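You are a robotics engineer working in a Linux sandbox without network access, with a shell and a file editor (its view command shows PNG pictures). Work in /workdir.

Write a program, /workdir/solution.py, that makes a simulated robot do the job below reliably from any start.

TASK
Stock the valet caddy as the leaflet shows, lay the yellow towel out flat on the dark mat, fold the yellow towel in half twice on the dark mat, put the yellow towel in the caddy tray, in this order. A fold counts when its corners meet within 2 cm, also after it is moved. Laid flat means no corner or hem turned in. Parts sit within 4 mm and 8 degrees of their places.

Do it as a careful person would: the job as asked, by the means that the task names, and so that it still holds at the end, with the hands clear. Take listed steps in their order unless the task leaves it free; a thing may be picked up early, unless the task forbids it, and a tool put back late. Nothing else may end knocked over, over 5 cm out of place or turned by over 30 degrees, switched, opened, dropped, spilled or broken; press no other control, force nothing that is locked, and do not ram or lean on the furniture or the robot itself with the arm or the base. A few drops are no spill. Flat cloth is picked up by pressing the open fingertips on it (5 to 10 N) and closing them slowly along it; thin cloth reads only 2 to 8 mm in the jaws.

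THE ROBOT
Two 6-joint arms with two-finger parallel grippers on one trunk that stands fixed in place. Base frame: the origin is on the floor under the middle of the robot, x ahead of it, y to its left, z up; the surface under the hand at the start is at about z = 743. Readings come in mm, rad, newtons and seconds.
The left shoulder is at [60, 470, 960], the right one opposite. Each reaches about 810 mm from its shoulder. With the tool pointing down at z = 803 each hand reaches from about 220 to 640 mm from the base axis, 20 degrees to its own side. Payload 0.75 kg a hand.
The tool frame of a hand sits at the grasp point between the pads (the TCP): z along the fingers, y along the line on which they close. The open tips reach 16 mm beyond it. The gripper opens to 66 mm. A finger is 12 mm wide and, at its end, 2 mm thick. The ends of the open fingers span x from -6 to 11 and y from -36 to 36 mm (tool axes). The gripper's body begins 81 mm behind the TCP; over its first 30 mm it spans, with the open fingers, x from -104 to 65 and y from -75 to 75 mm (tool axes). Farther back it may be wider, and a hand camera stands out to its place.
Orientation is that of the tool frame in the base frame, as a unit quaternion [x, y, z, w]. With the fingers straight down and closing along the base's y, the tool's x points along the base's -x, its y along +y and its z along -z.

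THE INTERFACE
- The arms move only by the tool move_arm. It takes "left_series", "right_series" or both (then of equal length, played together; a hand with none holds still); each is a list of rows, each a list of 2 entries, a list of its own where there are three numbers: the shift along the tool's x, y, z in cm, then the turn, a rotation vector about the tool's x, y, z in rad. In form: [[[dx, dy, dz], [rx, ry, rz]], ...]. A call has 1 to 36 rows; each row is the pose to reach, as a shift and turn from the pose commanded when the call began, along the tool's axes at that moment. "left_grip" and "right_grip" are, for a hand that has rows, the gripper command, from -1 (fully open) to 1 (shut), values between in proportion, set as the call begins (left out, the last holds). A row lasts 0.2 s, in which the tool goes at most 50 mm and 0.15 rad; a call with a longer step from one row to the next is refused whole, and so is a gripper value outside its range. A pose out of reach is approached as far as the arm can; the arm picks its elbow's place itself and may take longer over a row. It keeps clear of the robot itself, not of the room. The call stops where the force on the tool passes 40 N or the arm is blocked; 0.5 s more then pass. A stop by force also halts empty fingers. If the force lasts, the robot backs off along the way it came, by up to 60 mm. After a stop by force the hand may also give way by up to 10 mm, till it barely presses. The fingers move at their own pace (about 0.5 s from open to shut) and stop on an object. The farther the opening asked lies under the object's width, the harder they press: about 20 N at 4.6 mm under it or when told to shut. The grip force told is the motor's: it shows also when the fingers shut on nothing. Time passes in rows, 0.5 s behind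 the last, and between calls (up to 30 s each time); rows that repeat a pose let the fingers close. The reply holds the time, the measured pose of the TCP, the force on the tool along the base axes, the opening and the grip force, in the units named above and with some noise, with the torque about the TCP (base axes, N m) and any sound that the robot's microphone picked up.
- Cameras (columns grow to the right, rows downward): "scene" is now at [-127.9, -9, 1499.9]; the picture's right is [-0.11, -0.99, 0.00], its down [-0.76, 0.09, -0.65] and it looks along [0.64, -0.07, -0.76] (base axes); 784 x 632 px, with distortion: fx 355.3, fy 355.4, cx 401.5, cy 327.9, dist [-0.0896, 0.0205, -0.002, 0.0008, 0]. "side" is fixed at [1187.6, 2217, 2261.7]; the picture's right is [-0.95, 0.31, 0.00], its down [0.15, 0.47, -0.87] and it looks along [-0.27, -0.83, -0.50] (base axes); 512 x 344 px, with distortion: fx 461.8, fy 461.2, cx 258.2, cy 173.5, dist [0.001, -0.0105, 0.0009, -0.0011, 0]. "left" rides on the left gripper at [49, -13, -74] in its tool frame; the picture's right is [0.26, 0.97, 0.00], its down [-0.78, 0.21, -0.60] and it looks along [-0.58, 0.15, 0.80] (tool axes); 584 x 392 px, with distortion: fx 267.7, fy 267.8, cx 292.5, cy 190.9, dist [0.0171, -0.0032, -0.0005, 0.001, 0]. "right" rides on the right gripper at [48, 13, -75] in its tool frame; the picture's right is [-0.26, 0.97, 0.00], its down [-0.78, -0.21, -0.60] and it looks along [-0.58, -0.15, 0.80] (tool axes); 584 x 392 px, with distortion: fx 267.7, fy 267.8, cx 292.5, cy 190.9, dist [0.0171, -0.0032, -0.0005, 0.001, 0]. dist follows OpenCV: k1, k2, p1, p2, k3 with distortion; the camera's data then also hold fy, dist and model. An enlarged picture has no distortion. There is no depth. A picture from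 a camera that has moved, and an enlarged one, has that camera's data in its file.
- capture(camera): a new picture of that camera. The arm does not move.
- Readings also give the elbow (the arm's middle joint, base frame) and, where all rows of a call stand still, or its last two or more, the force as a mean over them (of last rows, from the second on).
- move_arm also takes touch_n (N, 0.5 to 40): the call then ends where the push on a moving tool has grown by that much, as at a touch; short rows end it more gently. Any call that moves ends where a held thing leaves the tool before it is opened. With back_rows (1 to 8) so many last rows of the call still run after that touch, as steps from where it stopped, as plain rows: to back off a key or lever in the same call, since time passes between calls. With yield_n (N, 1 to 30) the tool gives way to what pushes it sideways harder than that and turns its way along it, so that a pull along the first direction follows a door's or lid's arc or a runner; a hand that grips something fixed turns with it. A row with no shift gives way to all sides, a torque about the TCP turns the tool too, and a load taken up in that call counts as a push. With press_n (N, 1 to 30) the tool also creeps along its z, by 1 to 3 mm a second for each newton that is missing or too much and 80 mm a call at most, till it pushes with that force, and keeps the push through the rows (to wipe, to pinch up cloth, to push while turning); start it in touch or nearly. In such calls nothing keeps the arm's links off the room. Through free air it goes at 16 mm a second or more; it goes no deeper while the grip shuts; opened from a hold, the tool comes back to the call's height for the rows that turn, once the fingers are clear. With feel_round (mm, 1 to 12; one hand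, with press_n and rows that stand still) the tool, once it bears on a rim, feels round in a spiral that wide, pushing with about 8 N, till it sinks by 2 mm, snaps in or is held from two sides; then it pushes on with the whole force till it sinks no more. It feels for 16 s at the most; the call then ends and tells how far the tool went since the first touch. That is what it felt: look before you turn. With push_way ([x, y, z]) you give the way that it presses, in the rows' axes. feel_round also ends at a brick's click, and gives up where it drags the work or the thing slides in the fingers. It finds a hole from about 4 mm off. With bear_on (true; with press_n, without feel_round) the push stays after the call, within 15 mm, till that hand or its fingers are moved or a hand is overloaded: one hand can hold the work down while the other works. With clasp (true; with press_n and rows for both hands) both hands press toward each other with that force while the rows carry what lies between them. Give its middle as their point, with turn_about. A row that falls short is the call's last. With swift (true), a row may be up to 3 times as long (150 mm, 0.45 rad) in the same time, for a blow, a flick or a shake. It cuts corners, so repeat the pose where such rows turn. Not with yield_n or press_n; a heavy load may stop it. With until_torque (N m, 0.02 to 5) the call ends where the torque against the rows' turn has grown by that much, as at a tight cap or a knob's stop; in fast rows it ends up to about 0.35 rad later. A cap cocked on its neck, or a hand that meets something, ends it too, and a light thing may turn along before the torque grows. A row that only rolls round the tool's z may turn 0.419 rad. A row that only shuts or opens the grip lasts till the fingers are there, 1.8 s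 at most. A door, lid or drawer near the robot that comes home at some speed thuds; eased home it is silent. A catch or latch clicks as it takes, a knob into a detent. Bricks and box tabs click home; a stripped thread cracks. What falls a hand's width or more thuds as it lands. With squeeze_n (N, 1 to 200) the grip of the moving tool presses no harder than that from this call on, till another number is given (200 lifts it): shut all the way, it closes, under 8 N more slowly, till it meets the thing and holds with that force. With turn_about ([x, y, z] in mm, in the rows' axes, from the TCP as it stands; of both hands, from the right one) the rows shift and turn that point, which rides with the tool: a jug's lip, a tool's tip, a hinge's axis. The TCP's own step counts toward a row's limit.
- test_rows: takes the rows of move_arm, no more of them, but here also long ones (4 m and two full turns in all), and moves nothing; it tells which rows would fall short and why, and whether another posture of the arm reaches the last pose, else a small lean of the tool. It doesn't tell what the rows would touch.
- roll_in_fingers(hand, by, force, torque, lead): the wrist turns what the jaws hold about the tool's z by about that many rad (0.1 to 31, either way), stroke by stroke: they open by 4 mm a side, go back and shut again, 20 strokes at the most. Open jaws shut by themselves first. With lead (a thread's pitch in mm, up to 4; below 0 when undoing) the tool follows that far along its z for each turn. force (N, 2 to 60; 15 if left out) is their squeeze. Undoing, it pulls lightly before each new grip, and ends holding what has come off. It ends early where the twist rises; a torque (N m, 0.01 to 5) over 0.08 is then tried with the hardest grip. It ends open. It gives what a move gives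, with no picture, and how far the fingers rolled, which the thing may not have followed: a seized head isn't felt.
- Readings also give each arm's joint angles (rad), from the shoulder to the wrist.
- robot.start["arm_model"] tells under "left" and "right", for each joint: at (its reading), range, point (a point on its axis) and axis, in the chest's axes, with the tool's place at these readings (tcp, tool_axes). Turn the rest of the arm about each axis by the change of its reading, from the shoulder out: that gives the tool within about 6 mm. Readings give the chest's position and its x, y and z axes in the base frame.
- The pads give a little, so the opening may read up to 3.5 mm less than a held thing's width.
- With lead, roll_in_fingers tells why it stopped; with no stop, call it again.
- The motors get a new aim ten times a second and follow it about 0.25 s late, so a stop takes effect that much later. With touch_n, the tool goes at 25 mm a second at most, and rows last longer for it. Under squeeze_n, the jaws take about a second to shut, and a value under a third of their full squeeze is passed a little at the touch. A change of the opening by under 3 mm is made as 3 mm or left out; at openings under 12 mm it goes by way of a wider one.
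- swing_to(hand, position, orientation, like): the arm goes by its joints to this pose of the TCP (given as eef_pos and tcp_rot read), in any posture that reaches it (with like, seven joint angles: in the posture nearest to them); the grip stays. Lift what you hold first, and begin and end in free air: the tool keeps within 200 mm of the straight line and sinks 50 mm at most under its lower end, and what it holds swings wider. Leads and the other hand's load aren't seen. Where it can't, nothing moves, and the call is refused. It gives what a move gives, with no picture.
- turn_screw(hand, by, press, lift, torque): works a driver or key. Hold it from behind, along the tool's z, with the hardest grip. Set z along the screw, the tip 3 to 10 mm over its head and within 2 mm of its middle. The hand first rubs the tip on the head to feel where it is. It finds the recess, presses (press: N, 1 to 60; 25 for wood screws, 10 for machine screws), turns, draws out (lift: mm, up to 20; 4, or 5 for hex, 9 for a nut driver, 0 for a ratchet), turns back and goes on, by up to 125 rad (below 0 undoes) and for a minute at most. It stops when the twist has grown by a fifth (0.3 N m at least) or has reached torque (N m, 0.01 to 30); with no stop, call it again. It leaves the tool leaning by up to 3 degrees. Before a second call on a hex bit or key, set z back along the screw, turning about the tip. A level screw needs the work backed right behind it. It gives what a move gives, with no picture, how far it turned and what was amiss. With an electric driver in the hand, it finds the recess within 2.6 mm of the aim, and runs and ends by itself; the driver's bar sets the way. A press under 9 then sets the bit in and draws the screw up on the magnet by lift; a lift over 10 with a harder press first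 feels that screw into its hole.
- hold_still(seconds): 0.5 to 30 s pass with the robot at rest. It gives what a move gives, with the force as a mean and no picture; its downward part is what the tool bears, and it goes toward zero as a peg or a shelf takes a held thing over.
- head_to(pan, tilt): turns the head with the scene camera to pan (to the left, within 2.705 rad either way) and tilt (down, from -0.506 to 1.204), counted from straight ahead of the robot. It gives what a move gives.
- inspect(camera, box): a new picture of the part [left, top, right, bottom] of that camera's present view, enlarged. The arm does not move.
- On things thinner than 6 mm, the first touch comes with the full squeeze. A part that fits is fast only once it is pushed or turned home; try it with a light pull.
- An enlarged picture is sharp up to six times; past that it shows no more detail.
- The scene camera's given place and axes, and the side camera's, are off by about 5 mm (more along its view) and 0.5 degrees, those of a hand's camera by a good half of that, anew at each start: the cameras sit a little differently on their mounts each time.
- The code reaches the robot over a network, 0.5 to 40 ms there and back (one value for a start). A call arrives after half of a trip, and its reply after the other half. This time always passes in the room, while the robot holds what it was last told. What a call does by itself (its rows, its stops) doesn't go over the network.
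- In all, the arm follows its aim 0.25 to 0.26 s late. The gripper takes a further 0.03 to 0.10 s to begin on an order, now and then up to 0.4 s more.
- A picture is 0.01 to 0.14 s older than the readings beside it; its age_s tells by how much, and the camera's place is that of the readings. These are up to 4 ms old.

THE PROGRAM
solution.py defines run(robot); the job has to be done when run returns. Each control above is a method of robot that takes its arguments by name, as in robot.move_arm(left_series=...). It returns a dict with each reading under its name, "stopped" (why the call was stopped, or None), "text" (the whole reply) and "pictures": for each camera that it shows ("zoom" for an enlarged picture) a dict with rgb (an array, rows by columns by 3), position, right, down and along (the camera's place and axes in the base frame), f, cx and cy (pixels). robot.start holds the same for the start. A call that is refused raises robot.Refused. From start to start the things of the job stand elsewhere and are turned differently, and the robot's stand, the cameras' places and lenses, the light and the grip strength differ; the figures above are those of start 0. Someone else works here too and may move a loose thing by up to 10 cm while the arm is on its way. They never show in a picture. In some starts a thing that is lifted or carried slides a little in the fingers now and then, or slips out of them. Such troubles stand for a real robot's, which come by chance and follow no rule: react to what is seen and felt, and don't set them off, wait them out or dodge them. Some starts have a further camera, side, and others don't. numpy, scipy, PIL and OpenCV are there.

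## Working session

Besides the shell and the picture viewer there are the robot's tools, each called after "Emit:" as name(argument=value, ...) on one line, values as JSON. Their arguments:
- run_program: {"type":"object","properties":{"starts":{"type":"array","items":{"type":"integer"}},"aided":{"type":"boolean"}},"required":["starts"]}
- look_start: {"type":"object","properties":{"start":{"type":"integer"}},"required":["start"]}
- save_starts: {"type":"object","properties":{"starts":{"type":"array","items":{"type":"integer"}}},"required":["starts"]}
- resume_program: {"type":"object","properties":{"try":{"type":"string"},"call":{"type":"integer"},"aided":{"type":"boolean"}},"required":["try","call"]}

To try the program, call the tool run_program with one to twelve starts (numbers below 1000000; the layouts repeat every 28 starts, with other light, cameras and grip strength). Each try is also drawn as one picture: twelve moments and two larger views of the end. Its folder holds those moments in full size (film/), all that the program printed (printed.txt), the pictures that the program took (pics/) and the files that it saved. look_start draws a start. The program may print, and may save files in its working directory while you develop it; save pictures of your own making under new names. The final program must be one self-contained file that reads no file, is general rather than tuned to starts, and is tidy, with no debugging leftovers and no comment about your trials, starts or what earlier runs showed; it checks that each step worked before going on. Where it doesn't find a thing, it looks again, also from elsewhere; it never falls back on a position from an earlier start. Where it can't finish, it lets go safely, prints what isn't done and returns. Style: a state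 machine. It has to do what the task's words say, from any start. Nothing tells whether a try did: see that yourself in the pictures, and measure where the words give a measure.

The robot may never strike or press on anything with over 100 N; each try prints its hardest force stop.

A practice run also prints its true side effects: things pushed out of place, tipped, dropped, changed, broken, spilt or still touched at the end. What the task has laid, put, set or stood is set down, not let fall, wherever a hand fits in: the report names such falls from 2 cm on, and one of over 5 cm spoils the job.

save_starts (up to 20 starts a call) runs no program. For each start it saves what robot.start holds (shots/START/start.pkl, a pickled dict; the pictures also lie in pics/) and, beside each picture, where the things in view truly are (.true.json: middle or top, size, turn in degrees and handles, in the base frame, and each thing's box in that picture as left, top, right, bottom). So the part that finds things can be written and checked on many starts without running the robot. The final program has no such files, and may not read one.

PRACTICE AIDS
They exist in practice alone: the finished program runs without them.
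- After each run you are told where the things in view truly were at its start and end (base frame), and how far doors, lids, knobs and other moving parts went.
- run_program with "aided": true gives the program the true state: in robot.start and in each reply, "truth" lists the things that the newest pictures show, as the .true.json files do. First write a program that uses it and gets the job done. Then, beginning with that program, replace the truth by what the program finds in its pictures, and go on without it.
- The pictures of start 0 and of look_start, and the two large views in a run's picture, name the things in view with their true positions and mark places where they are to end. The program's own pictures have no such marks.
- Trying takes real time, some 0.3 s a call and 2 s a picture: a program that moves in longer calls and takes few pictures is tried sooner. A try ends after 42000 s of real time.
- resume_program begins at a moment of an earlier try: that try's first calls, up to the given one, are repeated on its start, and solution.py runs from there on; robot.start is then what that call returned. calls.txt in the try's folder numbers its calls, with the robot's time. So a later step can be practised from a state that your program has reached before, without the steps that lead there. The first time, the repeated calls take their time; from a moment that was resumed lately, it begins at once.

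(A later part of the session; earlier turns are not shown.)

```bash
cd /workdir; cat src/70_cloth.py
```

```text
# ---------------------------------------------------------------- handling the towel

PINCH_OPENING = 44.0
SCOOP_OPENING = 38.0
DRAG_OPENING = 16.0
FLAP = 9.0              # the cloth that a pinch leaves beyond its outer fingertip
HEM_GRASP = 26.0        # so much of a hem is between the fingers that have scooped it up
HEM_INSET = 26.0        # and so far from its corner
END_GRASP = 30.0        # so much of the folded towel
STACK_GRASP = 54.0      # and of the twice folded one
STACK_DROP = 114.0      # which then hangs so far below the fingertips
LAYER = 1.9             # the cloth's thickness
DIPS = {0: -0.12, 1: 0.033, 2: 0.135, 4: 0.06}      # a hand's lean with one fingertip on so many layers
PRESS = 6.0             # newtons
CREEP = 2.0             # a hand lands this much farther from its shoulder than it came down
TRAIL = 9.0             # a pressing hand ends a slide this far short
STILL = np.zeros(2)
AHEAD, LEFTWARD = np.eye(2)


def pinch_place(arm, middle, way, level, yaw, tilt=0.0, stroke=STILL, dip=0.0):
    """The place, with a yaw near the one given, at which the fingertips close along about a way
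    on a point, and from which they can make a stroke. The hand leans along its heading by the
    tilt, or more, and along the way by the dip. None if out of reach."""
    azimuth = arm.azimuth(middle)
    yaws = azimuth + wrap(bearing(way) + np.array([0.5, -0.5]) * math.pi - azimuth)
    leans = sorted(np.arange(tilt or -0.35, 0.76, 0.05), key=abs)
    for square in sorted(yaws, key=lambda other: abs(other - yaw)):
        outward = np.sign(math.cos(square - azimuth))
        for askew, lean in itertools.product((0.0, 0.15, -0.15, 0.3, -0.3, 0.45, -0.45, 0.6, -0.6), leans):
            ahead = heading(square + askew)
            place = Place(np.zeros(3), square + askew, outward * lean * ahead + dip * (way @ across(ahead)) * across(ahead))
            place = standing_on(place, at(middle, level))
            ends = [place, place.shifted(at(stroke, 0.0))]
            if (all(clearance(end, PINCH_OPENING, arm.obstacles) > 7 for end in ends)
                    and arm.reaches(*ends, place.shifted(at(6 * heading(azimuth), 25.0)))):
                return place
    return None


def standing_on(place, point):
    """A place shifted so that the fingertips stand on a point with their lower corners."""
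    return place.with_tip(point + 8 * abs(place.axes[2, 0]) * UP)


def land(rig, arm):
    """Presses the fingertips down until they sink no more."""
    for _ in range(4):
        before = arm.place.tip[2]
        rig.press({arm: STILL}, PRESS, rows=6)
        trace('  pressed', arm.place.tip, arm.force)  # dev
        if arm.force[2] > 5 and (arm.place.tip[2] > before - 0.7 or arm.place.tip[2] < CLOTH_Z + 1):
            return


def hover(rig, places, opening, height=55.0):
    """Brings the hands over their places, unless they are there."""
    if not all(places.values()):
        raise Trouble("the towel is out of reach")
    if all(length(arm.place.tip[:2] - place.tip[:2]) < 25 and abs(arm.place.yaw - place.yaw) < 0.3 for arm, place in places.items()):
        return
    for arm in list(places) * (len(places) - 1):
        rig.rest(arm)
    rig.go({arm: [arm.within_reach(stop) for stop in (arm.place.at_height(max(arm.place.point[2], HOVER_Z)),
                                                      place.at_height(HOVER_Z), place.shifted(height * UP))]
            for arm, place in places.items()}, opening=opening, pause=1)


def press_down(rig, arm, place, opening):
    """Brings the fingertips down on a place until they press there."""
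    hover(rig, {arm: place}, opening)
    place = place.shifted(at(-CREEP * heading(arm.azimuth(place.tip)), 0.0))
    rig.go({arm: place.shifted(32 * UP)}, speed=60, opening=opening, pause=2)
    for height in (20, 10, 3):
        if arm.place.tip[2] > place.tip[2] + height + 3:
            rig.move({arm: arm.place.with_tip(place.tip + height * UP)}, speed=40, pause=2)
        trace('  down', arm.place.tip - place.tip, (arm.place.lean - place.lean) * 1000)  # dev
    land(rig, arm)


def close_on(rig, arm, sweep=STILL):
    """Closes the pressing fingertips along the cloth and eases off."""
    rig.press({arm: sweep}, PRESS, rows=7, opening=0.0, squeeze_n=16)
    trace('  pinched', arm.place.tip, arm.width)  # dev
    rig.go({arm: arm.place.shifted(10 * UP)}, speed=50)
    jaws(rig, arm)  # dev


def has_cloth(arm):
    return 0.9 < arm.width < 20


def pinch(rig, arm, place, slide=STILL):
    """Pinches up the top layer of cloth, which it may first slide off those under it; tells
    whether it was caught."""
    press_down(rig, arm, place, PINCH_OPENING)
    if slide.any():
        rig.press({arm: slide + TRAIL * unit(slide)}, PRESS, rows=10)
    close_on(rig, arm)
    return has_cloth(arm)


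def pinch_together(rig, places, opening, way):
    """Pinches the cloth up with both hands at once. One fingertip of each stays while the other
    sweeps along a way, so that they gather just what lay between them."""
    hover(rig, places, opening)
    for arm, place in places.items():
        press_down(rig, arm, place, opening)
    rig.press(dict.fromkeys(places, STILL), PRESS + 2, rows=4)
    trace('ERR landed', *[a.place.tip - p.tip for a, p in places.items()])  # dev
    rig.press(dict.fromkeys(places, (opening / 2 + 4) * way), PRESS + 2, rows=8, opening=0.0, squeeze_n=20)
    trace('ERR shut', *[a.place.tip - p.tip for a, p in places.items()], [a.width for a in places])  # dev
    if not all(map(has_cloth, places)):
        rig.press(dict.fromkeys(places, STILL), PRESS, rows=5, opening=opening)
        lift_off(rig, places)
        raise Trouble("the fingers did not catch the towel")


def scoop_place(arm, held, inward, level, layers, yaw, tilt=0.0, grasp=HEM_GRASP, more_dip=0.0):
    """The place at which one fingertip stands on some layers of cloth and the other beside them."""
    middle = held - (grasp + SCOOP_OPENING - HEM_GRASP) / 2 * inward
    return pinch_place(arm, middle, inward, level + layers * LAYER / 2, yaw, tilt, held - middle,
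                       dip=DIPS[layers] + more_dip)


def scoop(rig, arm, place, inward, grasp=HEM_GRASP):
    """Holds the cloth down with one fingertip while the other sweeps its edge up against it;
    returns the point that was held down."""
    press_down(rig, arm, place, grasp + SCOOP_OPENING - HEM_GRASP)
    way = unit(arm.place.axes[:2, 1] * (arm.place.axes[:2, 1] @ inward))
    if END_GRASP <= grasp < STACK_GRASP: keep('end', rig.look(arm))  # dev
    held = arm.place.tip[:2] + arm.width / 2 * way
    more = 4.0
    if grasp == STACK_GRASP:    # by steps, lest the fingertip on top should shift the layers
        rig.press({arm: more * way}, PRESS, rows=3)
        for opening in np.arange(arm.width - 10, 14, -10):
            rig.press({arm: (5 + more) * way}, PRESS, rows=3, opening=opening)
            more = np.clip(0.7 * ((held - arm.place.tip[:2]) @ way - arm.width / 2), -3, 3)
    close_on(rig, arm, (arm.width / 2 + more) * way)
    if END_GRASP <= grasp < STACK_GRASP: keep('end', rig.look(arm))  # dev
    trace('  scooped', held, arm.place.tip[:2] - held, arm.width)  # dev
    return held


def lift_off(rig, arms):
    rig.move({arm: arm.within_reach(arm.place.shifted(60 * UP)) for arm in arms}, speed=70)


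def drag_place(arm, point, yaw, stroke=STILL, spare=6.0):
    """The most upright place, with a yaw near the one given, at which the fingertips press on a
    point and can make a stroke with some reach to spare; None if there is none."""
    leans = sorted(plan_grid([-0.6, -0.6], [0.65, 0.65], 0.1).reshape(-1, 2), key=length)
    farther = at(spare * heading(arm.azimuth(point)), 0.0)
    for lean, askew in itertools.product(leans, (0.0, 0.25, -0.25)):
        place = standing_on(Place(point, yaw + askew, lean), point)
        if all(arm.reaches(end, end.shifted(farther)) and clearance(end, DRAG_OPENING, arm.obstacles) > 14
               for end in (place, place.shifted(at(stroke, 0.0)))):
            return place
    return None


class Drag:
    """Fingertips that press on the top layer of cloth and draw it along."""

    def __init__(self, rig, arm, place, opening=DRAG_OPENING):
        press_down(rig, arm, place, opening)
        self.rig, self.arm, self.command = rig, arm, arm.place.tip[:2]

    def __enter__(self):
        return self

    def __exit__(self, *_):
        """Takes the strain off first, so that the hand does not jump as it leaves the cloth."""
        self._steer(self.spot + 0.3 * (self.command - self.spot))
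        lift_off(self.rig, [self.arm])

    @property
    def spot(self):
        return self.arm.place.tip[:2]

    def _steer(self, command):
        shift, self.command = command - self.command, command
        self.rig.press({self.arm: shift}, PRESS, rows=4 + int(length(shift) / 12))

    def to(self, goal, tries=2):
        if clearance(self.arm.place.shifted(at(goal - self.spot, 0.0)), self.arm.width, self.arm.obstacles) < 1:
            raise Trouble(f"the {self.arm.name} hand has no room")
        way = unit(goal - self.spot)
        self._steer(goal + max(0.7 * TRAIL, 0.9 * (self.command - self.spot) @ way) * way)
        for _ in range(tries - 1):
            if length(goal - self.spot) > 2.5:
                self._steer(self.command + goal - self.spot)
        trace('  drag', goal - self.spot, 'lead', self.command - self.spot, self.arm.force)  # dev

    def edges(self, ways):
        """How far the towel reaches from the fingertips along some ways."""
        view = self.rig.look(self.arm)
        keep('pressing', view, tip=self.spot, outwards=ways)  # dev
        points = Outline([view], self.spot, 140).edge_points() - self.spot
        offsets = [(points @ way, np.abs(points @ across(way))) for way in ways]
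        edges = [out[(aside < 18) & (out > aside.clip(5))] for out, aside in offsets]
        if min(map(len, edges)) < 5:
            raise Trouble("the towel's edges are not to be seen")
        return np.array([np.median(edge) for edge in edges])


def over_corner(arm, corner, outwards, level):
    """The place at which to press near a corner with the camera above it."""
    inward, azimuth = -unit(outwards.sum(0)), arm.azimuth(corner)
    roll = np.clip(wrap(bearing(inward) - 0.26 * arm.side - azimuth), -2.6, 2.6)
    return drag_place(arm, at(corner + 60 * inward, level), azimuth + roll, spare=32.0)


def match_edges(rig, arm, place, ways, overhang):
    """Draws the top layer over those under it till it stands out by an overhang along some ways.
    Only the outermost edge shows, so the layer is drawn in till the outline stays, which tells where
    the others end, and out till the outline comes along, which tells where it ends itself. Where
    it is to stand out, it is never drawn in, nor the other way round. Returns the slack that it has gained."""
    for _ in range(3):
        spots, reaches = np.zeros((2, 0, len(ways)))
        with Drag(rig, arm, place) as drag:
            start = drag.spot
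            while len(spots) < 8 and reaches.min(initial=SIDE) > 27:      # else the fingertips begin anew further in
                spots, reaches = np.vstack([spots, ways @ (drag.spot - start)]), np.vstack([reaches, drag.edges(ways)])
                trace('SWEEP', spots[-1], 'reach', reaches[-1], 'edge', (spots + reaches)[-1] - reaches[0], sweep_truth(ways))  # dev
                top_seen = (np.ptp(spots + reaches, axis=0) > 3) | (overhang < 0)
                under_seen = (reaches.max(0) - reaches[0] > 3.5) | (overhang > 0)
                matched = (spots + reaches).min(0) - reaches.min(0) + overhang
                if top_seen.all() and under_seen.all():
                    drag.to(start + matched @ ways, tries=3)
                    trace('SWEEP end', ways @ (drag.spot - start), matched, sweep_truth(ways))  # dev
                    return spots.max(0) - matched
                if spots.min() < -30:
                    raise Trouble("a corner of the towel is turned in")
                drag.to(start + np.select([~under_seen, ~top_seen], [spots.min(0) - 7, spots.max(0) + 5], matched) @ ways)
    raise Trouble("the towel's corners lie too far apart")


def stroke_out(rig, arm, corner, outward, level):
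    """Strokes a corner flat: one fingertip holds the cloth down while the other slides out over it."""
    stroke = (FULL_OPENING / 2 + TRAIL) * outward
    place = pinch_place(arm, corner - FULL_OPENING * outward, outward, level, arm.azimuth(corner), stroke=stroke, dip=0.04)
    press_down(rig, arm, place, 0.0)
    trace('smoothing', place.lean)  # dev
    for opening in np.linspace(0, FULL_OPENING, 6)[1:]:
        rig.press({arm: stroke / 5}, PRESS, rows=3, opening=opening)
        trace('  smooth', arm.place.tip - at(corner, 0.0), arm.width, arm.force)  # dev
    lift_off(rig, [arm])


def pull_place(arm, point, stroke):
    return drag_place(arm, point, arm.azimuth(point), stroke) or drag_place(arm, point, arm.azimuth(point) / 2, stroke)


def pull_apart(rig, drags):
    """Presses both hands' fingertips on the cloth at their places and slides each in turn by its stroke."""
    hover(rig, {arm: place for arm, (place, _) in drags.items()}, 0.0)
    with Drag(rig, rig.left, drags[rig.left][0], 0.0) as left, Drag(rig, rig.right, drags[rig.right][0], 0.0) as right:
        for drag in (left, right):
            stroke = drags[drag.arm][1]
            if stroke.any():
                drag.to(drag.spot + stroke)


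def lead(rig, tracks, yaws=None, tilts=None, leans=None, speed=130.0, pause=1):
    """Takes the fingertips that hold the towel through points, turning the hands evenly to
    their last yaws, tilts and leans, and leaning them further only where their reach asks it."""
    tracks = {arm: np.vstack([arm.place.tip, points]) for arm, points in tracks.items()}
    legs = np.max([length(np.diff(points, axis=0)) for points in tracks.values()], 0) + 1e-3
    marks = np.r_[0, np.cumsum(legs)]
    stops = np.concatenate([np.linspace(a, b, math.ceil((b - a) / (0.2 * speed)) + 1)[1:]
                            for a, b in zip(marks, marks[1:])])
    paths = {arm: [] for arm in tracks}
    for arm, points in tracks.items():
        start, tilt, lean = arm.place, (tilts or {}).get(arm, 0.0), (leans or {}).get(arm, STILL)
        turn, extra = (yaws or {}).get(arm, start.yaw) - start.yaw, start.lean - tilt * heading(start.yaw)
        for share in stops / marks[-1]:
            tip = np.array([np.interp(share * marks[-1], marks, column) for column in points.T])
            yaw = start.yaw + share * turn
            place = Place(tip, yaw, tilt * heading(yaw) + (1 - share) * extra + share * lean).with_tip(tip)
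            paths[arm].append(arm.within_reach(place).with_tip(tip))
        if min(clearance(place, arm.width, arm.obstacles) for place in paths[arm]) < -3:
            raise Trouble(f"the {arm.name} hand has no room")
    rig.go(paths, speed=1.5 * speed, pause=pause)
    if any(arm.width < 0.5 for arm in tracks):
        raise Trouble("the towel slipped out of the fingers")


def unpinch(rig, outwards):
    """Lands the pinches, which hang low over the bench, backward so that their flaps trail
    outward; then opens the pressing fingers, which draws the pinched loops flat again."""
    paths = {}
    for arm, way in outwards.items():
        here = arm.place
        spot = here.tip[:2] - 12 * way
        place = pinch_place(arm, spot, across(heading(here.yaw)), CLOTH_Z + 6, here.yaw, stroke=40 * way)
        paths[arm] = place if place and abs(place.yaw - here.yaw) < 1 else here.with_tip(at(spot, CLOTH_Z + 6))
    rig.go(paths, speed=50, pause=1)
    for arm in outwards:
        land(rig, arm)
    for opening, slide in ((0.0, 18), (16.0, 9), (32.0, 9), (PINCH_OPENING + 6, 9)):
        rig.press({arm: slide * way for arm, way in outwards.items()}, PRESS, rows=4, opening=opening)
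        trace('  unpinch', *[arm.place.tip for arm in outwards])  # dev
    lift_off(rig, outwards)


def let_lie(rig, outwards, opening=SCOOP_OPENING):
    """Opens the hands and draws each up and outward off the towel."""
    rig.stay(list(outwards), 3, opening=opening)
    rig.go({arm: arm.within_reach(arm.place.shifted(at(20 * way, 45.0))) for arm, way in outwards.items()}, speed=60)


def unroll(rig, ends, way):
    """Lets go of a hem that is laid last, and brushes its curl out along the way."""
    stroke = at((HEM_GRASP + 9) * way, 0.0)
    places = {arm: arm.within_reach(arm.place.with_tip(end + stroke)) for arm, end in ends.items()}
    for share in (0.0, 0.0, 0.3, 0.65, 1.0):
        if share == 0.3:
            rig.stay(list(ends), 3, opening=18.0)
        rig.go({arm: places[arm].with_tip(end + share * stroke) for arm, end in ends.items()}, speed=35, pause=1)
    lift_off(rig, ends)


def span(rig):
    return float(length(rig.left.place.tip - rig.right.place.tip))


def between_hands(rig):
    return (rig.left.place.tip[:2] + rig.right.place.tip[:2]) / 2


def abreast(rig, middles, width, way=LEFTWARD):
    """Tracks for both hands, a width apart about the middles, the left one along the way."""
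    return {arm: np.asarray(middles) + arm.side * width / 2 * at(way, 0.0) for arm in rig.arms}


def hoist(rig, inward, goal, turn, tilts=None):
    """Lifts a hem that both hands hold till the towel hangs free, and turns it on the way to
    a point; returns how far apart the hands are."""
    width, way = span(rig) - 1, bearing(rig.left.place.tip - rig.right.place.tip)
    lifted = at(between_hands(rig) + 50 * inward, goal[2])
    lead(rig, abreast(rig, [lifted], width, heading(way)), tilts=tilts, speed=110)
    shares = np.linspace(0, 1, 7)[1:]
    lead(rig, abreast(rig, lifted + shares[:, None] * (goal - lifted), width, heading(way + shares * turn)),
         {arm: arm.place.yaw + turn for arm in rig.arms}, tilts, speed=100, pause=3)
    return width


def tauten(rig, most):
    """Draws the right hand away from the left till the towel between them is just taut."""
    left, right = rig.arms
    way, pulls = unit(right.place.tip - left.place.tip), []
    while span(rig) < most:
        rig.go({right: right.within_reach(right.place.shifted(8 * way))}, speed=40, pause=1)
        pulls.append((left.force - right.force) @ way / 2)
        trace('  stretch', span(rig), pulls[-1])  # dev
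        if pulls[-1] > min(pulls) + 3.0:
            break
    return span(rig) - 6


def laying(end, way, drop, slide, last_height):
    """The track along a way on which cloth that hangs by the drop below the fingertips is drawn
    out flat, while its low edge trails by the slide."""
    curve = [(0.0, 0.0, 1.0), (0.0, 0.35, 1.0), (0.2, 0.7, 0.85), (0.5, 0.85, 0.68), (0.8, 0.9, 0.41),
             (0.94, 0.95, 0.21), (1.0, 1.0, 0.0)]
    track = np.array([at(end - ((1 - a) * drop + (1 - b) * slide) * way, MAT_Z + max(c * drop, last_height))
                      for a, b, c in curve])
    track[0, 2] += 35
    track[:, 0] = track[:, 0].clip(DECK_X + 62, min(640, 745 + end[1]))
    return track


def skimming(end, way, drop):
    """The like for cloth that hangs double: it lands at a shallow slope, so that both hems trail."""
    curve = [(-30, drop + 25), (-30, drop + 8), (65, drop - 28), (0.8 * drop, 0.45 * drop), (drop, 12.0)]
    return np.array([at(end + (run - drop) * way, MAT_Z + height) for run, height in curve])


def over_rim(end, way):
    """The track along a way on which the folded towel is drawn into the tray. It comes in low, so that
    the tray's wall brushes its corners back."""
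    curve = [(-56, STACK_DROP - 14), (25, STACK_DROP - 22), (48, 68), (68, 48), (80, 22), (98, 5), (128, -7)]
    return np.array([at(end + (run - curve[-1][0]) * way, RIM_Z + height) for run, height in curve])
```

```bash
cd /workdir; cat src/00_head.py src/20_arm.py
```

```text
"""Stocks the valet caddy, then spreads, folds and stows the yellow towel."""
import copy
import itertools
import math
import re
from collections import Counter
from contextlib import suppress
from dataclasses import dataclass, field, replace
from enum import IntEnum, auto

import cv2
import numpy as np
from scipy import ndimage
from scipy.optimize import least_squares, linear_sum_assignment
from scipy.spatial.transform import Rotation

# Lengths are in mm and angles in rad, in the robot's base frame unless noted.
UP = np.array([0.0, 0.0, 1.0])
MAT_Z = 743.0
BENCH_Z = 740.0
MAT_HALF = np.array([200.0, 210.0])
WORK_AREA = np.array([[-235.0, -480.0], [200.0, 548.0]])    # the bench, from the mat's middle
DECK_X, DECK_Z = 170.0, 835.0       # front edge and top of the robot's own deck
TIP = 16.0                          # the fingertips reach this far beyond the TCP
FULL_OPENING = 66.0
TRAVEL_Z = 1010.0                   # a held bottle clears the standing ones


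class Trouble(Exception):
    """A step did not work out; the state machine decides what to do about it."""


# ---------------------------------------------------------------- the arms

class Arm:
    """One arm's kinematics, with its calibrated joint offsets and its joints' friction."""

    JOINTS = [0, 1, 3, 4, 5, 6]
    LAG_RISING = np.array([3.0, 10.0, 8.0, 3.0, 2.0, 4.0]) / 1000
    LAG_FALLING = np.array([-3.0, -25.0, -6.0, -3.0, -9.0, -4.0]) / 1000
    LOWEST = np.array([-2.0, -1.2, 0.55, -1.5, 0.2, -2.9])
    HIGHEST = np.array([2.0, 1.05, 2.7, 1.5, 2.1, 2.9])

    def __init__(self, name, start):
        model, chest = start["arm_model"][name], np.array(start["chest position"])
        self.name = name
        self.side = 1.0 if name == "left" else -1.0
        self.home = np.array(model["at"])[self.JOINTS]
        self.home_axes = unit(np.array(model["axis"])[self.JOINTS])
        self.home_points = np.array(model["point"])[self.JOINTS] + chest
        self.home_tcp = np.array(model["tcp"]) + chest
        self.home_tool = Rotation.from_matrix(np.array(model["tool_axes"]).T).as_matrix()
        self.shoulder = self.home_points[1]
        self.offsets = np.zeros(6)      # true joint angles less the readings
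        self.mount = np.zeros(6)        # the camera's shift and turn on its mount
        self.lag = np.zeros(6)          # commanded joint angles less the readings
        self.gains = np.ones(3)         # the camera's white balance
        self.load = None                # the part that the fingers hold
        self.obstacles = []             # the parts that stand by while it handles the towel
        self.read(start)
        self.eye_point = self.eye(View(start["pictures"][name]))[0]

    def read(self, reply):
        rough = np.array(reply[self.name + "_joint angles"])[self.JOINTS]
        self.told_point = np.array(reply[self.name + "_eef_pos"])
        self.told_axes = Rotation.from_quat(reply[self.name + "_tcp_rot"]).as_matrix()
        self.joints = self.refine(self.told_point, self.told_axes, rough)[0]
        self.width = reply[self.name + "_width"]
        self.force = np.array(reply[self.name + "_contact_force"])

    def forward(self, joints):
        """The TCP, the tool's axes and the Jacobian at these joint angles."""
        turn, shift = np.eye(3), np.zeros(3)
        axes, points = [], []
        for axis, point, angle in zip(self.home_axes, self.home_points, joints - self.home):
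            axes.append(turn @ axis)
            points.append(turn @ point + shift)
            turn = turn @ turned(axis * angle)
            shift = points[-1] - turn @ point
        tcp = turn @ self.home_tcp + shift
        jacobian = np.hstack([np.cross(axes, tcp - np.array(points)), axes]).T
        return tcp, turn @ self.home_tool, jacobian

    def refine(self, point, axes, joints):
        for _ in range(20):
            tcp, tool, jacobian = self.forward(joints)
            error = np.r_[point - tcp, turn_of(axes @ tool.T)]
            if length(error[:3]) < 0.05 and length(error[3:]) < 2e-4:
                return joints, True
            step = np.linalg.lstsq(jacobian, error, rcond=None)[0]
            joints = joints + step * min(1.0, 0.5 / np.abs(step).max())
        return joints, False

    def azimuth(self, point):
        return bearing(point[:2] - self.shoulder[:2])

    def solve(self, place, slack=0.0):
        """The joint readings that truly put the tool at a place; None if it is out of reach."""
        axes = place.axes
        wrist = place.point - length(self.home_tcp - self.home_points[4]) * axes[:, 2]
        if length(wrist - self.shoulder) > length(np.diff(self.home_points[[1, 2, 4]], axis=0)).sum():
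            return None
        azimuth = self.azimuth(wrist)
        seed = np.array([-self.side * azimuth, 0.3, 1.3, 0.0, 1.2, self.side * (place.yaw - azimuth)])
        joints, found = self.refine(place.point, axes, seed)
        joints = joints - self.offsets
        within = np.all(joints > self.LOWEST - slack) and np.all(joints < self.HIGHEST + slack)
        return joints if found and within else None

    def reaches(self, *places):
        return all(self.solve(place) is not None for place in places)

    @property
    def place(self):
        """Where the tool truly is."""
        tcp, axes, _ = self.forward(self.joints + self.offsets)
        lean = unit(axes[:2, 2]) * math.acos(np.clip(-axes[2, 2], -1, 1))
        upright = turned([-lean[1], lean[0], 0.0]) @ axes
        near = self.side * (self.joints[5] + self.joints[3] - self.joints[0])
        return Place(tcp, near + wrap(bearing(-upright[:, 0]) - near), lean)

    def lag_after(self, lag, step):
        """The friction's lag once the joints have been asked to turn by a step."""
        share = np.clip(np.abs(step) / 0.003, 0, 1)
        falling = self.LAG_FALLING.copy()
        falling[1] *= length(self.told_point[:2] - self.shoulder[:2]) / 330
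        return lag + share * (np.where(step > 0, self.LAG_RISING, falling) - lag)

    def camera(self, joints, eye, offsets, mount):
        """The true origin and axes of the hand camera; eye is its told place on the tool."""
        tcp, axes, _ = self.forward(joints + offsets)
        return tcp + axes @ (eye[0] + mount[:3]), axes @ turned(mount[3:]) @ eye[1]

    def eye(self, view):
        return self.told_axes.T @ (view.origin - self.told_point), self.told_axes.T @ view.axes

    def finger_outlines(self):
        """For each finger, points in the tool's axes whose hull encloses it."""
        half = self.width / 2
        shape = np.array([[x, y, z] for z, xs, ys in FINGER_SECTIONS for x in xs for y in ys])
        return [(shape + [0, half, 0]) * [1, side, 1] for side in (1, -1)]

    def leaning(self, point, yaw=None, most=0.7, spare=12.0):
        """The most upright place, leaning away from the shoulder, that reaches a point."""
        way = unit(point[:2] - self.shoulder[:2])
        for angle in np.arange(0.0, most + 0.01, 0.05):
            place = Place(np.array(point, float), bearing(way) if yaw is None else yaw, way * angle)
            if self.reaches(place.shifted(at(way * spare, spare))):
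                return place
        raise Trouble(f"the {self.name} hand does not reach {np.round(point)}")

    def aimed(self, target, distance, yaw, lean):
        """The place from which the camera sees a target just beyond the open fingertips."""
        axes = Place(target, yaw, lean).axes
        return Place(target - axes @ (self.eye_point + distance * SIGHT_LINE), yaw, lean)

    def viewpoints(self, target, distance, lowest):
        """Places from which to look down on a target, the best first and each from another side."""
        azimuth, found = self.azimuth(target), []
        for roll in (0.0, 0.8, -0.8, 1.6, -1.6, 2.4, -2.4):
            for outward in np.arange(0.0, 0.9, 0.1):
                lean = outward * heading(azimuth) - 0.3 * heading(azimuth + roll)
                place = self.aimed(target, distance, azimuth + roll, lean)
                if place.point[2] > lowest and self.reaches(place, self.aimed(target, distance, azimuth + roll, 0.9 * lean)):
                    found.append((outward + 0.05 * abs(place.yaw - self.place.yaw), place))
                    break
        return [place for _, place in sorted(found, key=lambda pair: pair[0])]

    def within_reach(self, place):
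        """A place in free air, leaning further out or in if that is needed to reach it."""
        way = unit(place.point[:2] - self.shoulder[:2])
        for angle in sorted(0.05 * np.arange(-10, 29), key=lambda angle: abs(angle - 0.01)):
            leant = replace(place, lean=place.lean + way * angle)
            if self.reaches(leant, leant.shifted(at(way * 8, 0.0))):
                return leant
        raise Trouble(f"the {self.name} hand does not reach {np.round(place.point)}")


FELL_SHORT = "a hand fell short"
SIGHT_LINE = np.array([-0.32, 0.0, 0.947])      # in the tool's axes
# A finger's cross sections in the tool's axes: z, its extent in x, and in y beyond the pad.
FINGER_SECTIONS = [(17.0, (-5.0, 7.0), (0.0, 3.0)),
                   (-14.0, (-8.0, 15.0), (0.0, 14.0)),
                   (-36.0, (-11.0, 17.0), (0.0, 38.0)),
                   (-70.0, (-16.0, 15.0), (0.0, 36.0))]
# The gripper's body as boxes in the tool's axes: its rail, its motor, its stalk and the camera.
BODY = np.array([[[-25.0, -75.0, -111.0], [42.0, 75.0, -81.0]],
                 [[-28.0, -40.0, -170.0], [28.0, 40.0, -111.0]],
                 [[-104.0, -25.0, -150.0], [-28.0, 25.0, -95.0]],
                 [[35.0, -25.0, -90.0], [65.0, 25.0, -62.0]]])
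BODY_POINTS = np.array([point for box in BODY for point in itertools.product(*np.linspace(*box, 6).T)])


def hands_apart(first, second):
    """The gap between the bodies of two hands at their places."""
    points = np.vstack([a.local(b.world(BODY_POINTS)) for a, b in ((first, second), (second, first))])[:, None]
    return float(length(np.maximum(BODY[:, 0] - points, points - BODY[:, 1]).clip(0)).min())


class Rig:
    """The robot's controls in terms of true places."""

    def __init__(self, robot):
        self.robot, self.time = robot, robot.start["time"]
        self.left, self.right = self.arms = [Arm(name, robot.start) for name in ("left", "right")]

    def other(self, arm):
        return self.right if arm is self.left else self.left

    def _read(self, reply):
        self.time = reply["time"]
        for arm in self.arms:
            arm.read(reply)
        return reply

    def wait(self, seconds):
        self._read(self.robot.hold_still(seconds=seconds))

    @staticmethod
    def _steps(paths, speed):
        """The paths cut into rows, with the same number of rows for each arm."""
        steps = {arm: [] for arm in paths}
        starts = {arm: arm.place for arm in paths}
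        for goals in zip(*paths.values()):
            goals = dict(zip(paths, goals))
            count = max(max(length(goal.point - starts[arm].point),
                            330 * length(turn_of(goal.axes @ starts[arm].axes.T)),
                            330 * abs(goal.yaw - starts[arm].yaw))
                        for arm, goal in goals.items()) / (0.2 * speed)
            count = max(1, math.ceil(count))
            for arm, goal in goals.items():
                steps[arm] += [starts[arm].toward(goal, (i + 1) / count) for i in range(count)]
            starts = goals
        return steps

    def _keep_apart(self, ways):
        now = {arm: arm.place for arm in self.arms}
        least = min(5.0, hands_apart(*now.values()) - 2)
        for places in zip(*ways.values()):
            if hands_apart(*{**now, **dict(zip(ways, places))}.values()) < least:
                raise Trouble("the hands would meet")

    def move(self, paths, speed=200.0, opening=None, pause=0, **options):
        """Takes each arm through its places (mm a second); returns why it stopped, or None."""
        paths = {arm: path if isinstance(path, list) else [path] for arm, path in paths.items()}
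        plans, ways = {}, self._steps(paths, speed)
        self._keep_apart(ways)
        for arm, steps in ways.items():
            plans[arm] = [arm.solve(step, slack=0.1) for step in steps + steps[-1:] * pause]
            if any(joints is None for joints in plans[arm]):
                raise Trouble(f"a way is out of the {arm.name} hand's reach")
        first, count = 0, len(next(iter(plans.values())))
        while first < count:
            call = dict(options)
            lags = {}
            for arm, plan in plans.items():
                call[arm.name + "_series"], lags[arm] = self._rows(arm, plan[first:first + 36])
            stopped = self._call(call, plans, opening)
            for arm, lag in lags.items():
                arm.lag = lag * (0.0 if stopped else 1.0)
            brushed = re.search(r"row (\d+).*left the tool", stopped or "")
            if stopped and (not brushed or any(arm.load for arm in plans)):
                return stopped
            first += max(1, int(brushed[1]) - 1) if brushed else 36     # cloth that slides off is no hindrance
        short = any(length(arm.place.point - path[-1].point) > 25 for arm, path in paths.items())
        return FELL_SHORT if short else None

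    @staticmethod
    def _rows(arm, plan):
        """Rows that lead the joints by their friction's lag, and the lag at their end."""
        origin, axes, _ = arm.forward(arm.joints + arm.lag)
        rows, lag, last = [], arm.lag, arm.joints
        shift, turn = np.zeros(3), np.eye(3)
        for joints in plan:
            lag, last = arm.lag_after(lag, joints - last), joints
            tcp, tool, _ = arm.forward(joints + lag)
            step, swing = axes.T @ (tcp - origin) - shift, turn_of(turn.T @ axes.T @ tool)
            share = 1 / max(1.0, length(step) / 49, length(swing) / 0.147)
            shift, turn = shift + share * step, turn @ turned(share * swing)
            rows.append([(shift / 10).tolist(), turn_of(turn).tolist()])
        return rows, lag

    def _call(self, call, arms, opening):
        if opening is not None:
            for arm in arms:
                call[arm.name + "_grip"] = float(np.clip(1 - 2 * opening / FULL_OPENING, -1, 1))
        try:
            return self._read(self.robot.move_arm(**call))["stopped"]
        except self.robot.Refused as refusal:
            raise Trouble(f"a move was refused: {refusal}") from None

    def allows(self, arm, place):
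        """Whether the robot lets a hand go straight to a place, which may be near its own deck."""
        origin, axes, _ = arm.forward(arm.joints + arm.lag)
        joints = arm.solve(place, slack=0.1)
        if joints is None:
            return False
        tcp, tool, _ = arm.forward(joints)
        row = [(axes.T @ (tcp - origin) / 10).tolist(), turn_of(axes.T @ tool).tolist()]
        return "fall short" not in self.robot.test_rows(**{arm.name + "_series": [row]})["text"]

    def stay(self, arms, rows=1, opening=None, **options):
        """Rows that stand still, to work the fingers or to press."""
        call = {arm.name + "_series": [[[0, 0, 0], [0, 0, 0]]] * rows for arm in arms}
        return self._call({**call, **options}, arms, opening)

    def press(self, shifts, force, rows, opening=None, **options):
        """Presses hands down while each slides by its shift in all but the last two rows."""
        call, shares = {"press_n": force}, np.minimum(np.arange(1, rows + 1) / (rows - 2), 1.0)
        for arm, shift in shifts.items():
            step = at(shift, 0.0) @ arm.told_axes
            call[arm.name + "_series"] = [[(share * step / 10).tolist(), [0, 0, 0]] for share in shares]
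        call["push_way"] = unit(sum(-UP @ arm.told_axes for arm in shifts)).tolist()
        return self._call({**call, **options}, list(shifts), opening)

    def go(self, paths, **options):
        """A move that has to reach its end."""
        stopped = self.move(paths, **options)
        if stopped == FELL_SHORT:       # as after pressing, which leaves the command deep under the hand
            stopped = self.move({arm: path[-1] if isinstance(path, list) else path for arm, path in paths.items()}, **options)
        if stopped:
            raise Trouble(f"a move ended early: {stopped}")

    def settle(self, arm, goal, spot=np.zeros(3), within=1.0, tries=3):
        """Corrects sideways until a spot that rides with the tool stands where the goal has it."""
        for _ in range(tries):
            here = arm.place
            miss = (goal.world(spot) - here.world(spot))[:2]
            trace('  settle', miss, here.point[2] - goal.point[2], length(here.lean - goal.lean) * 1000)  # dev
            if length(miss) < within:
                return
            self.go({arm: here.shifted(at(0.8 * miss, -0.7))}, pause=3)

    def travel(self, arm, goal, height=TRAVEL_Z, **options):
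        """Goes up, over and down to a place."""
        here = arm.place
        path = [goal]
        if goal.point[2] < height - 5:
            path.insert(0, arm.within_reach(goal.at_height(height)))
        if here.point[2] < height - 15:
            path.insert(0, arm.within_reach(here.at_height(height)))
        self.go({arm: path}, **options)

    def step_clear(self, arm):
        """Takes a hand a step away from the other, in the best way that is free."""
        there = self.other(arm).place
        steps = [arm.place.shifted(at(90 * way, 25.0)) for way in heading(arm.side * np.linspace(0, math.pi, 7))]
        for step in sorted(steps, key=lambda step: -hands_apart(step, there)):
            with suppress(Trouble):
                if clearance(arm.within_reach(step), arm.width, arm.obstacles) > 5:
                    return self.go({arm: arm.within_reach(step)})

    def rest(self, arm):
        """Draws a hand back to its own side, out of the other's way."""
        goal = Place(at(arm.shoulder[:2] + [270.0, 0.0], TRAVEL_Z + 40), 0.0)
        if hands_apart(arm.place.at_height(self.other(arm).place.point[2]), self.other(arm).place) < 60:
            self.step_clear(arm)
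        if length(arm.place.point - goal.point) > 60:
            self.travel(arm, goal)

    def _true_view(self, arm, picture):
        view = View(picture)
        view.rgb = cv2.transform(view.rgb, np.diag(arm.gains))
        view.joints, view.eye = arm.joints, arm.eye(view)
        view.origin, view.axes = arm.camera(arm.joints, view.eye, arm.offsets, arm.mount)
        return view.behind([arm.place.world(outline) for outline in arm.finger_outlines()])

    def look(self, arm):
        return self._true_view(arm, self.robot.capture(camera=arm.name)["pictures"][arm.name])

    def enlarge(self, arm, view, points, margin=0.0):
        """An enlarged picture of the part of a present view that holds the points."""
        pixels = view.project(points).reshape(-1, 2)
        low = np.clip(pixels.min(0) - margin, 0, view.size - 12)
        high = np.clip(pixels.max(0) + margin, low + 10, view.size - 1)
        reply = self.robot.inspect(camera=arm.name, box=[int(v) for v in (*low, *high)])
        return self._true_view(arm, reply["pictures"]["zoom"])
```

```bash
cd /workdir/dev; cat vd.py; python3 t3.py 146; python3 sq.py 146; ls ../runs | tail -14
```

```text
"""vd.py RUN tag cols : a kept picture of each start"""
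from lib import *
import glob
ims=[];lab=[]
for r in sorted(glob.glob(f'/workdir/runs/{int(sys.argv[1]):03d}_start*')):
    for k in sorted([k for t in sys.argv[2].split(',') for k in kept(r,t)],key=lambda k:k['n']): ims.append(k['obj'].rgb); lab.append(r.split('start')[1]+' '+str(k['n']))
c=int(sys.argv[3]); grid(ims,c,'/workdir/view/a.png',size=(1500//c,1200//c),labels=lab)
146_start477 r2.4 l2.4 z3,4=5,9 far(3,-19) >(1,-18) rough 144/145 F2 1,-11 -55,-126 -5,3 z14 tray 131/131 tidied 130/130 DONE
146_start480 r3.3 l10.4 z3,4=24,14 far(-5,6) >(-2,4) rough 26/30 F2 0,5 7,-2 4,-7 z18 tray 17/23 tidied 13/20 DONE
146_start481 r2.5 l1.9 z3,4=28,14 far(-12,16) >(2,7) rough 23/25 F2 4,10 0,2 -3,-6 z13 tray 46/46 tidied 49/49 DONE
146_start482 r5.0 l0.0 l2.0 z3,4=16,9 far(-3,3) >(-3,1) rough 24/28 F2 -4,6 2,2 0,-1 z15 tray 13/17 tidied 7/12 DONE
146_start486 r2.8 l2.1 z3,4=24,11 far(-20,9) >(-7,2) rough 15/21 F2 -4,8 0,17 4,6 z12 tray 40/40 tidied 9/14 DONE
146_start492 r2.3 l0.0 l2.3 z3,4=24,21 far(-5,28) >(11,21) even
146_start495 r3.1 l0.0 l0.0 l3.6 z3,4=22,21 far(2,-2) >(2,-2) rough 21/28 F2 3,5 0,2 7,-4 z19 tray 5/18 tidied 9/19 DONE
146_start501 r2.4 l2.2 z3,4=23,19 far(-12,7) >(-12,6) rough 15/16 F2 -13,9 -1,20 -4,19 z8 tray 14/14 tidied 15/16 DONE
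477 D O 453:100 F1 MATCH_ONCE F2 MATCH_AGAIN ST C DONE 1992r
479 D O 502:93 STRETCH 527:97 F1 MATCH_ONCE !is turned in 1705r
480 D O 464:95 STRETCH 496:99 F1 MATCH_ONCE F2 MATCH_AGAIN ST C DONE 2124r
481 D O 474:94 STRETCH 504:95 STRETCH 531:98 F1 MATCH_ONCE F2 MATCH_AGAIN ST C DONE 2250r
482 D O 465:100 F1 MATCH_ONCE F2 MATCH_AGAIN ST C DONE 2190r
485 !in the fingers !in the fingers !where it was !in the fingers !where it was !where it was !where it was !where it was !where it was 879r
486 !to be seen D O 502:99 F1 MATCH_ONCE F2 MATCH_AGAIN ST C DONE 2266r
489 !in its hole D O 533:99 STRETCH 568:96 STRETCH 605:96 S 640:97 F1 MATCH_ONCE !too far apart 2039r
492 D O 457:98 F1 MATCH_ONCE F2 MATCH_AGAIN !is not even 1722r
495 D O 465:99 F1 MATCH_ONCE F2 MATCH_AGAIN ST C DONE 2125r
496 D O 466:98 F1 MATCH_ONCE !too far apart D O 669:88 STRETCH 700:88 STRETCH 728:79 STRETCH 755:84 STRETCH 784:87 STRETCH 812:91 2488r
501 D O 467:99 F1 MATCH_ONCE F2 MATCH_AGAIN ST C DONE 2124r
144_start433
145_start433
146_start477
146_start479
146_start480
146_start481
146_start482
146_start485
146_start486
146_start489
146_start492
146_start495
146_start496
146_start501
```

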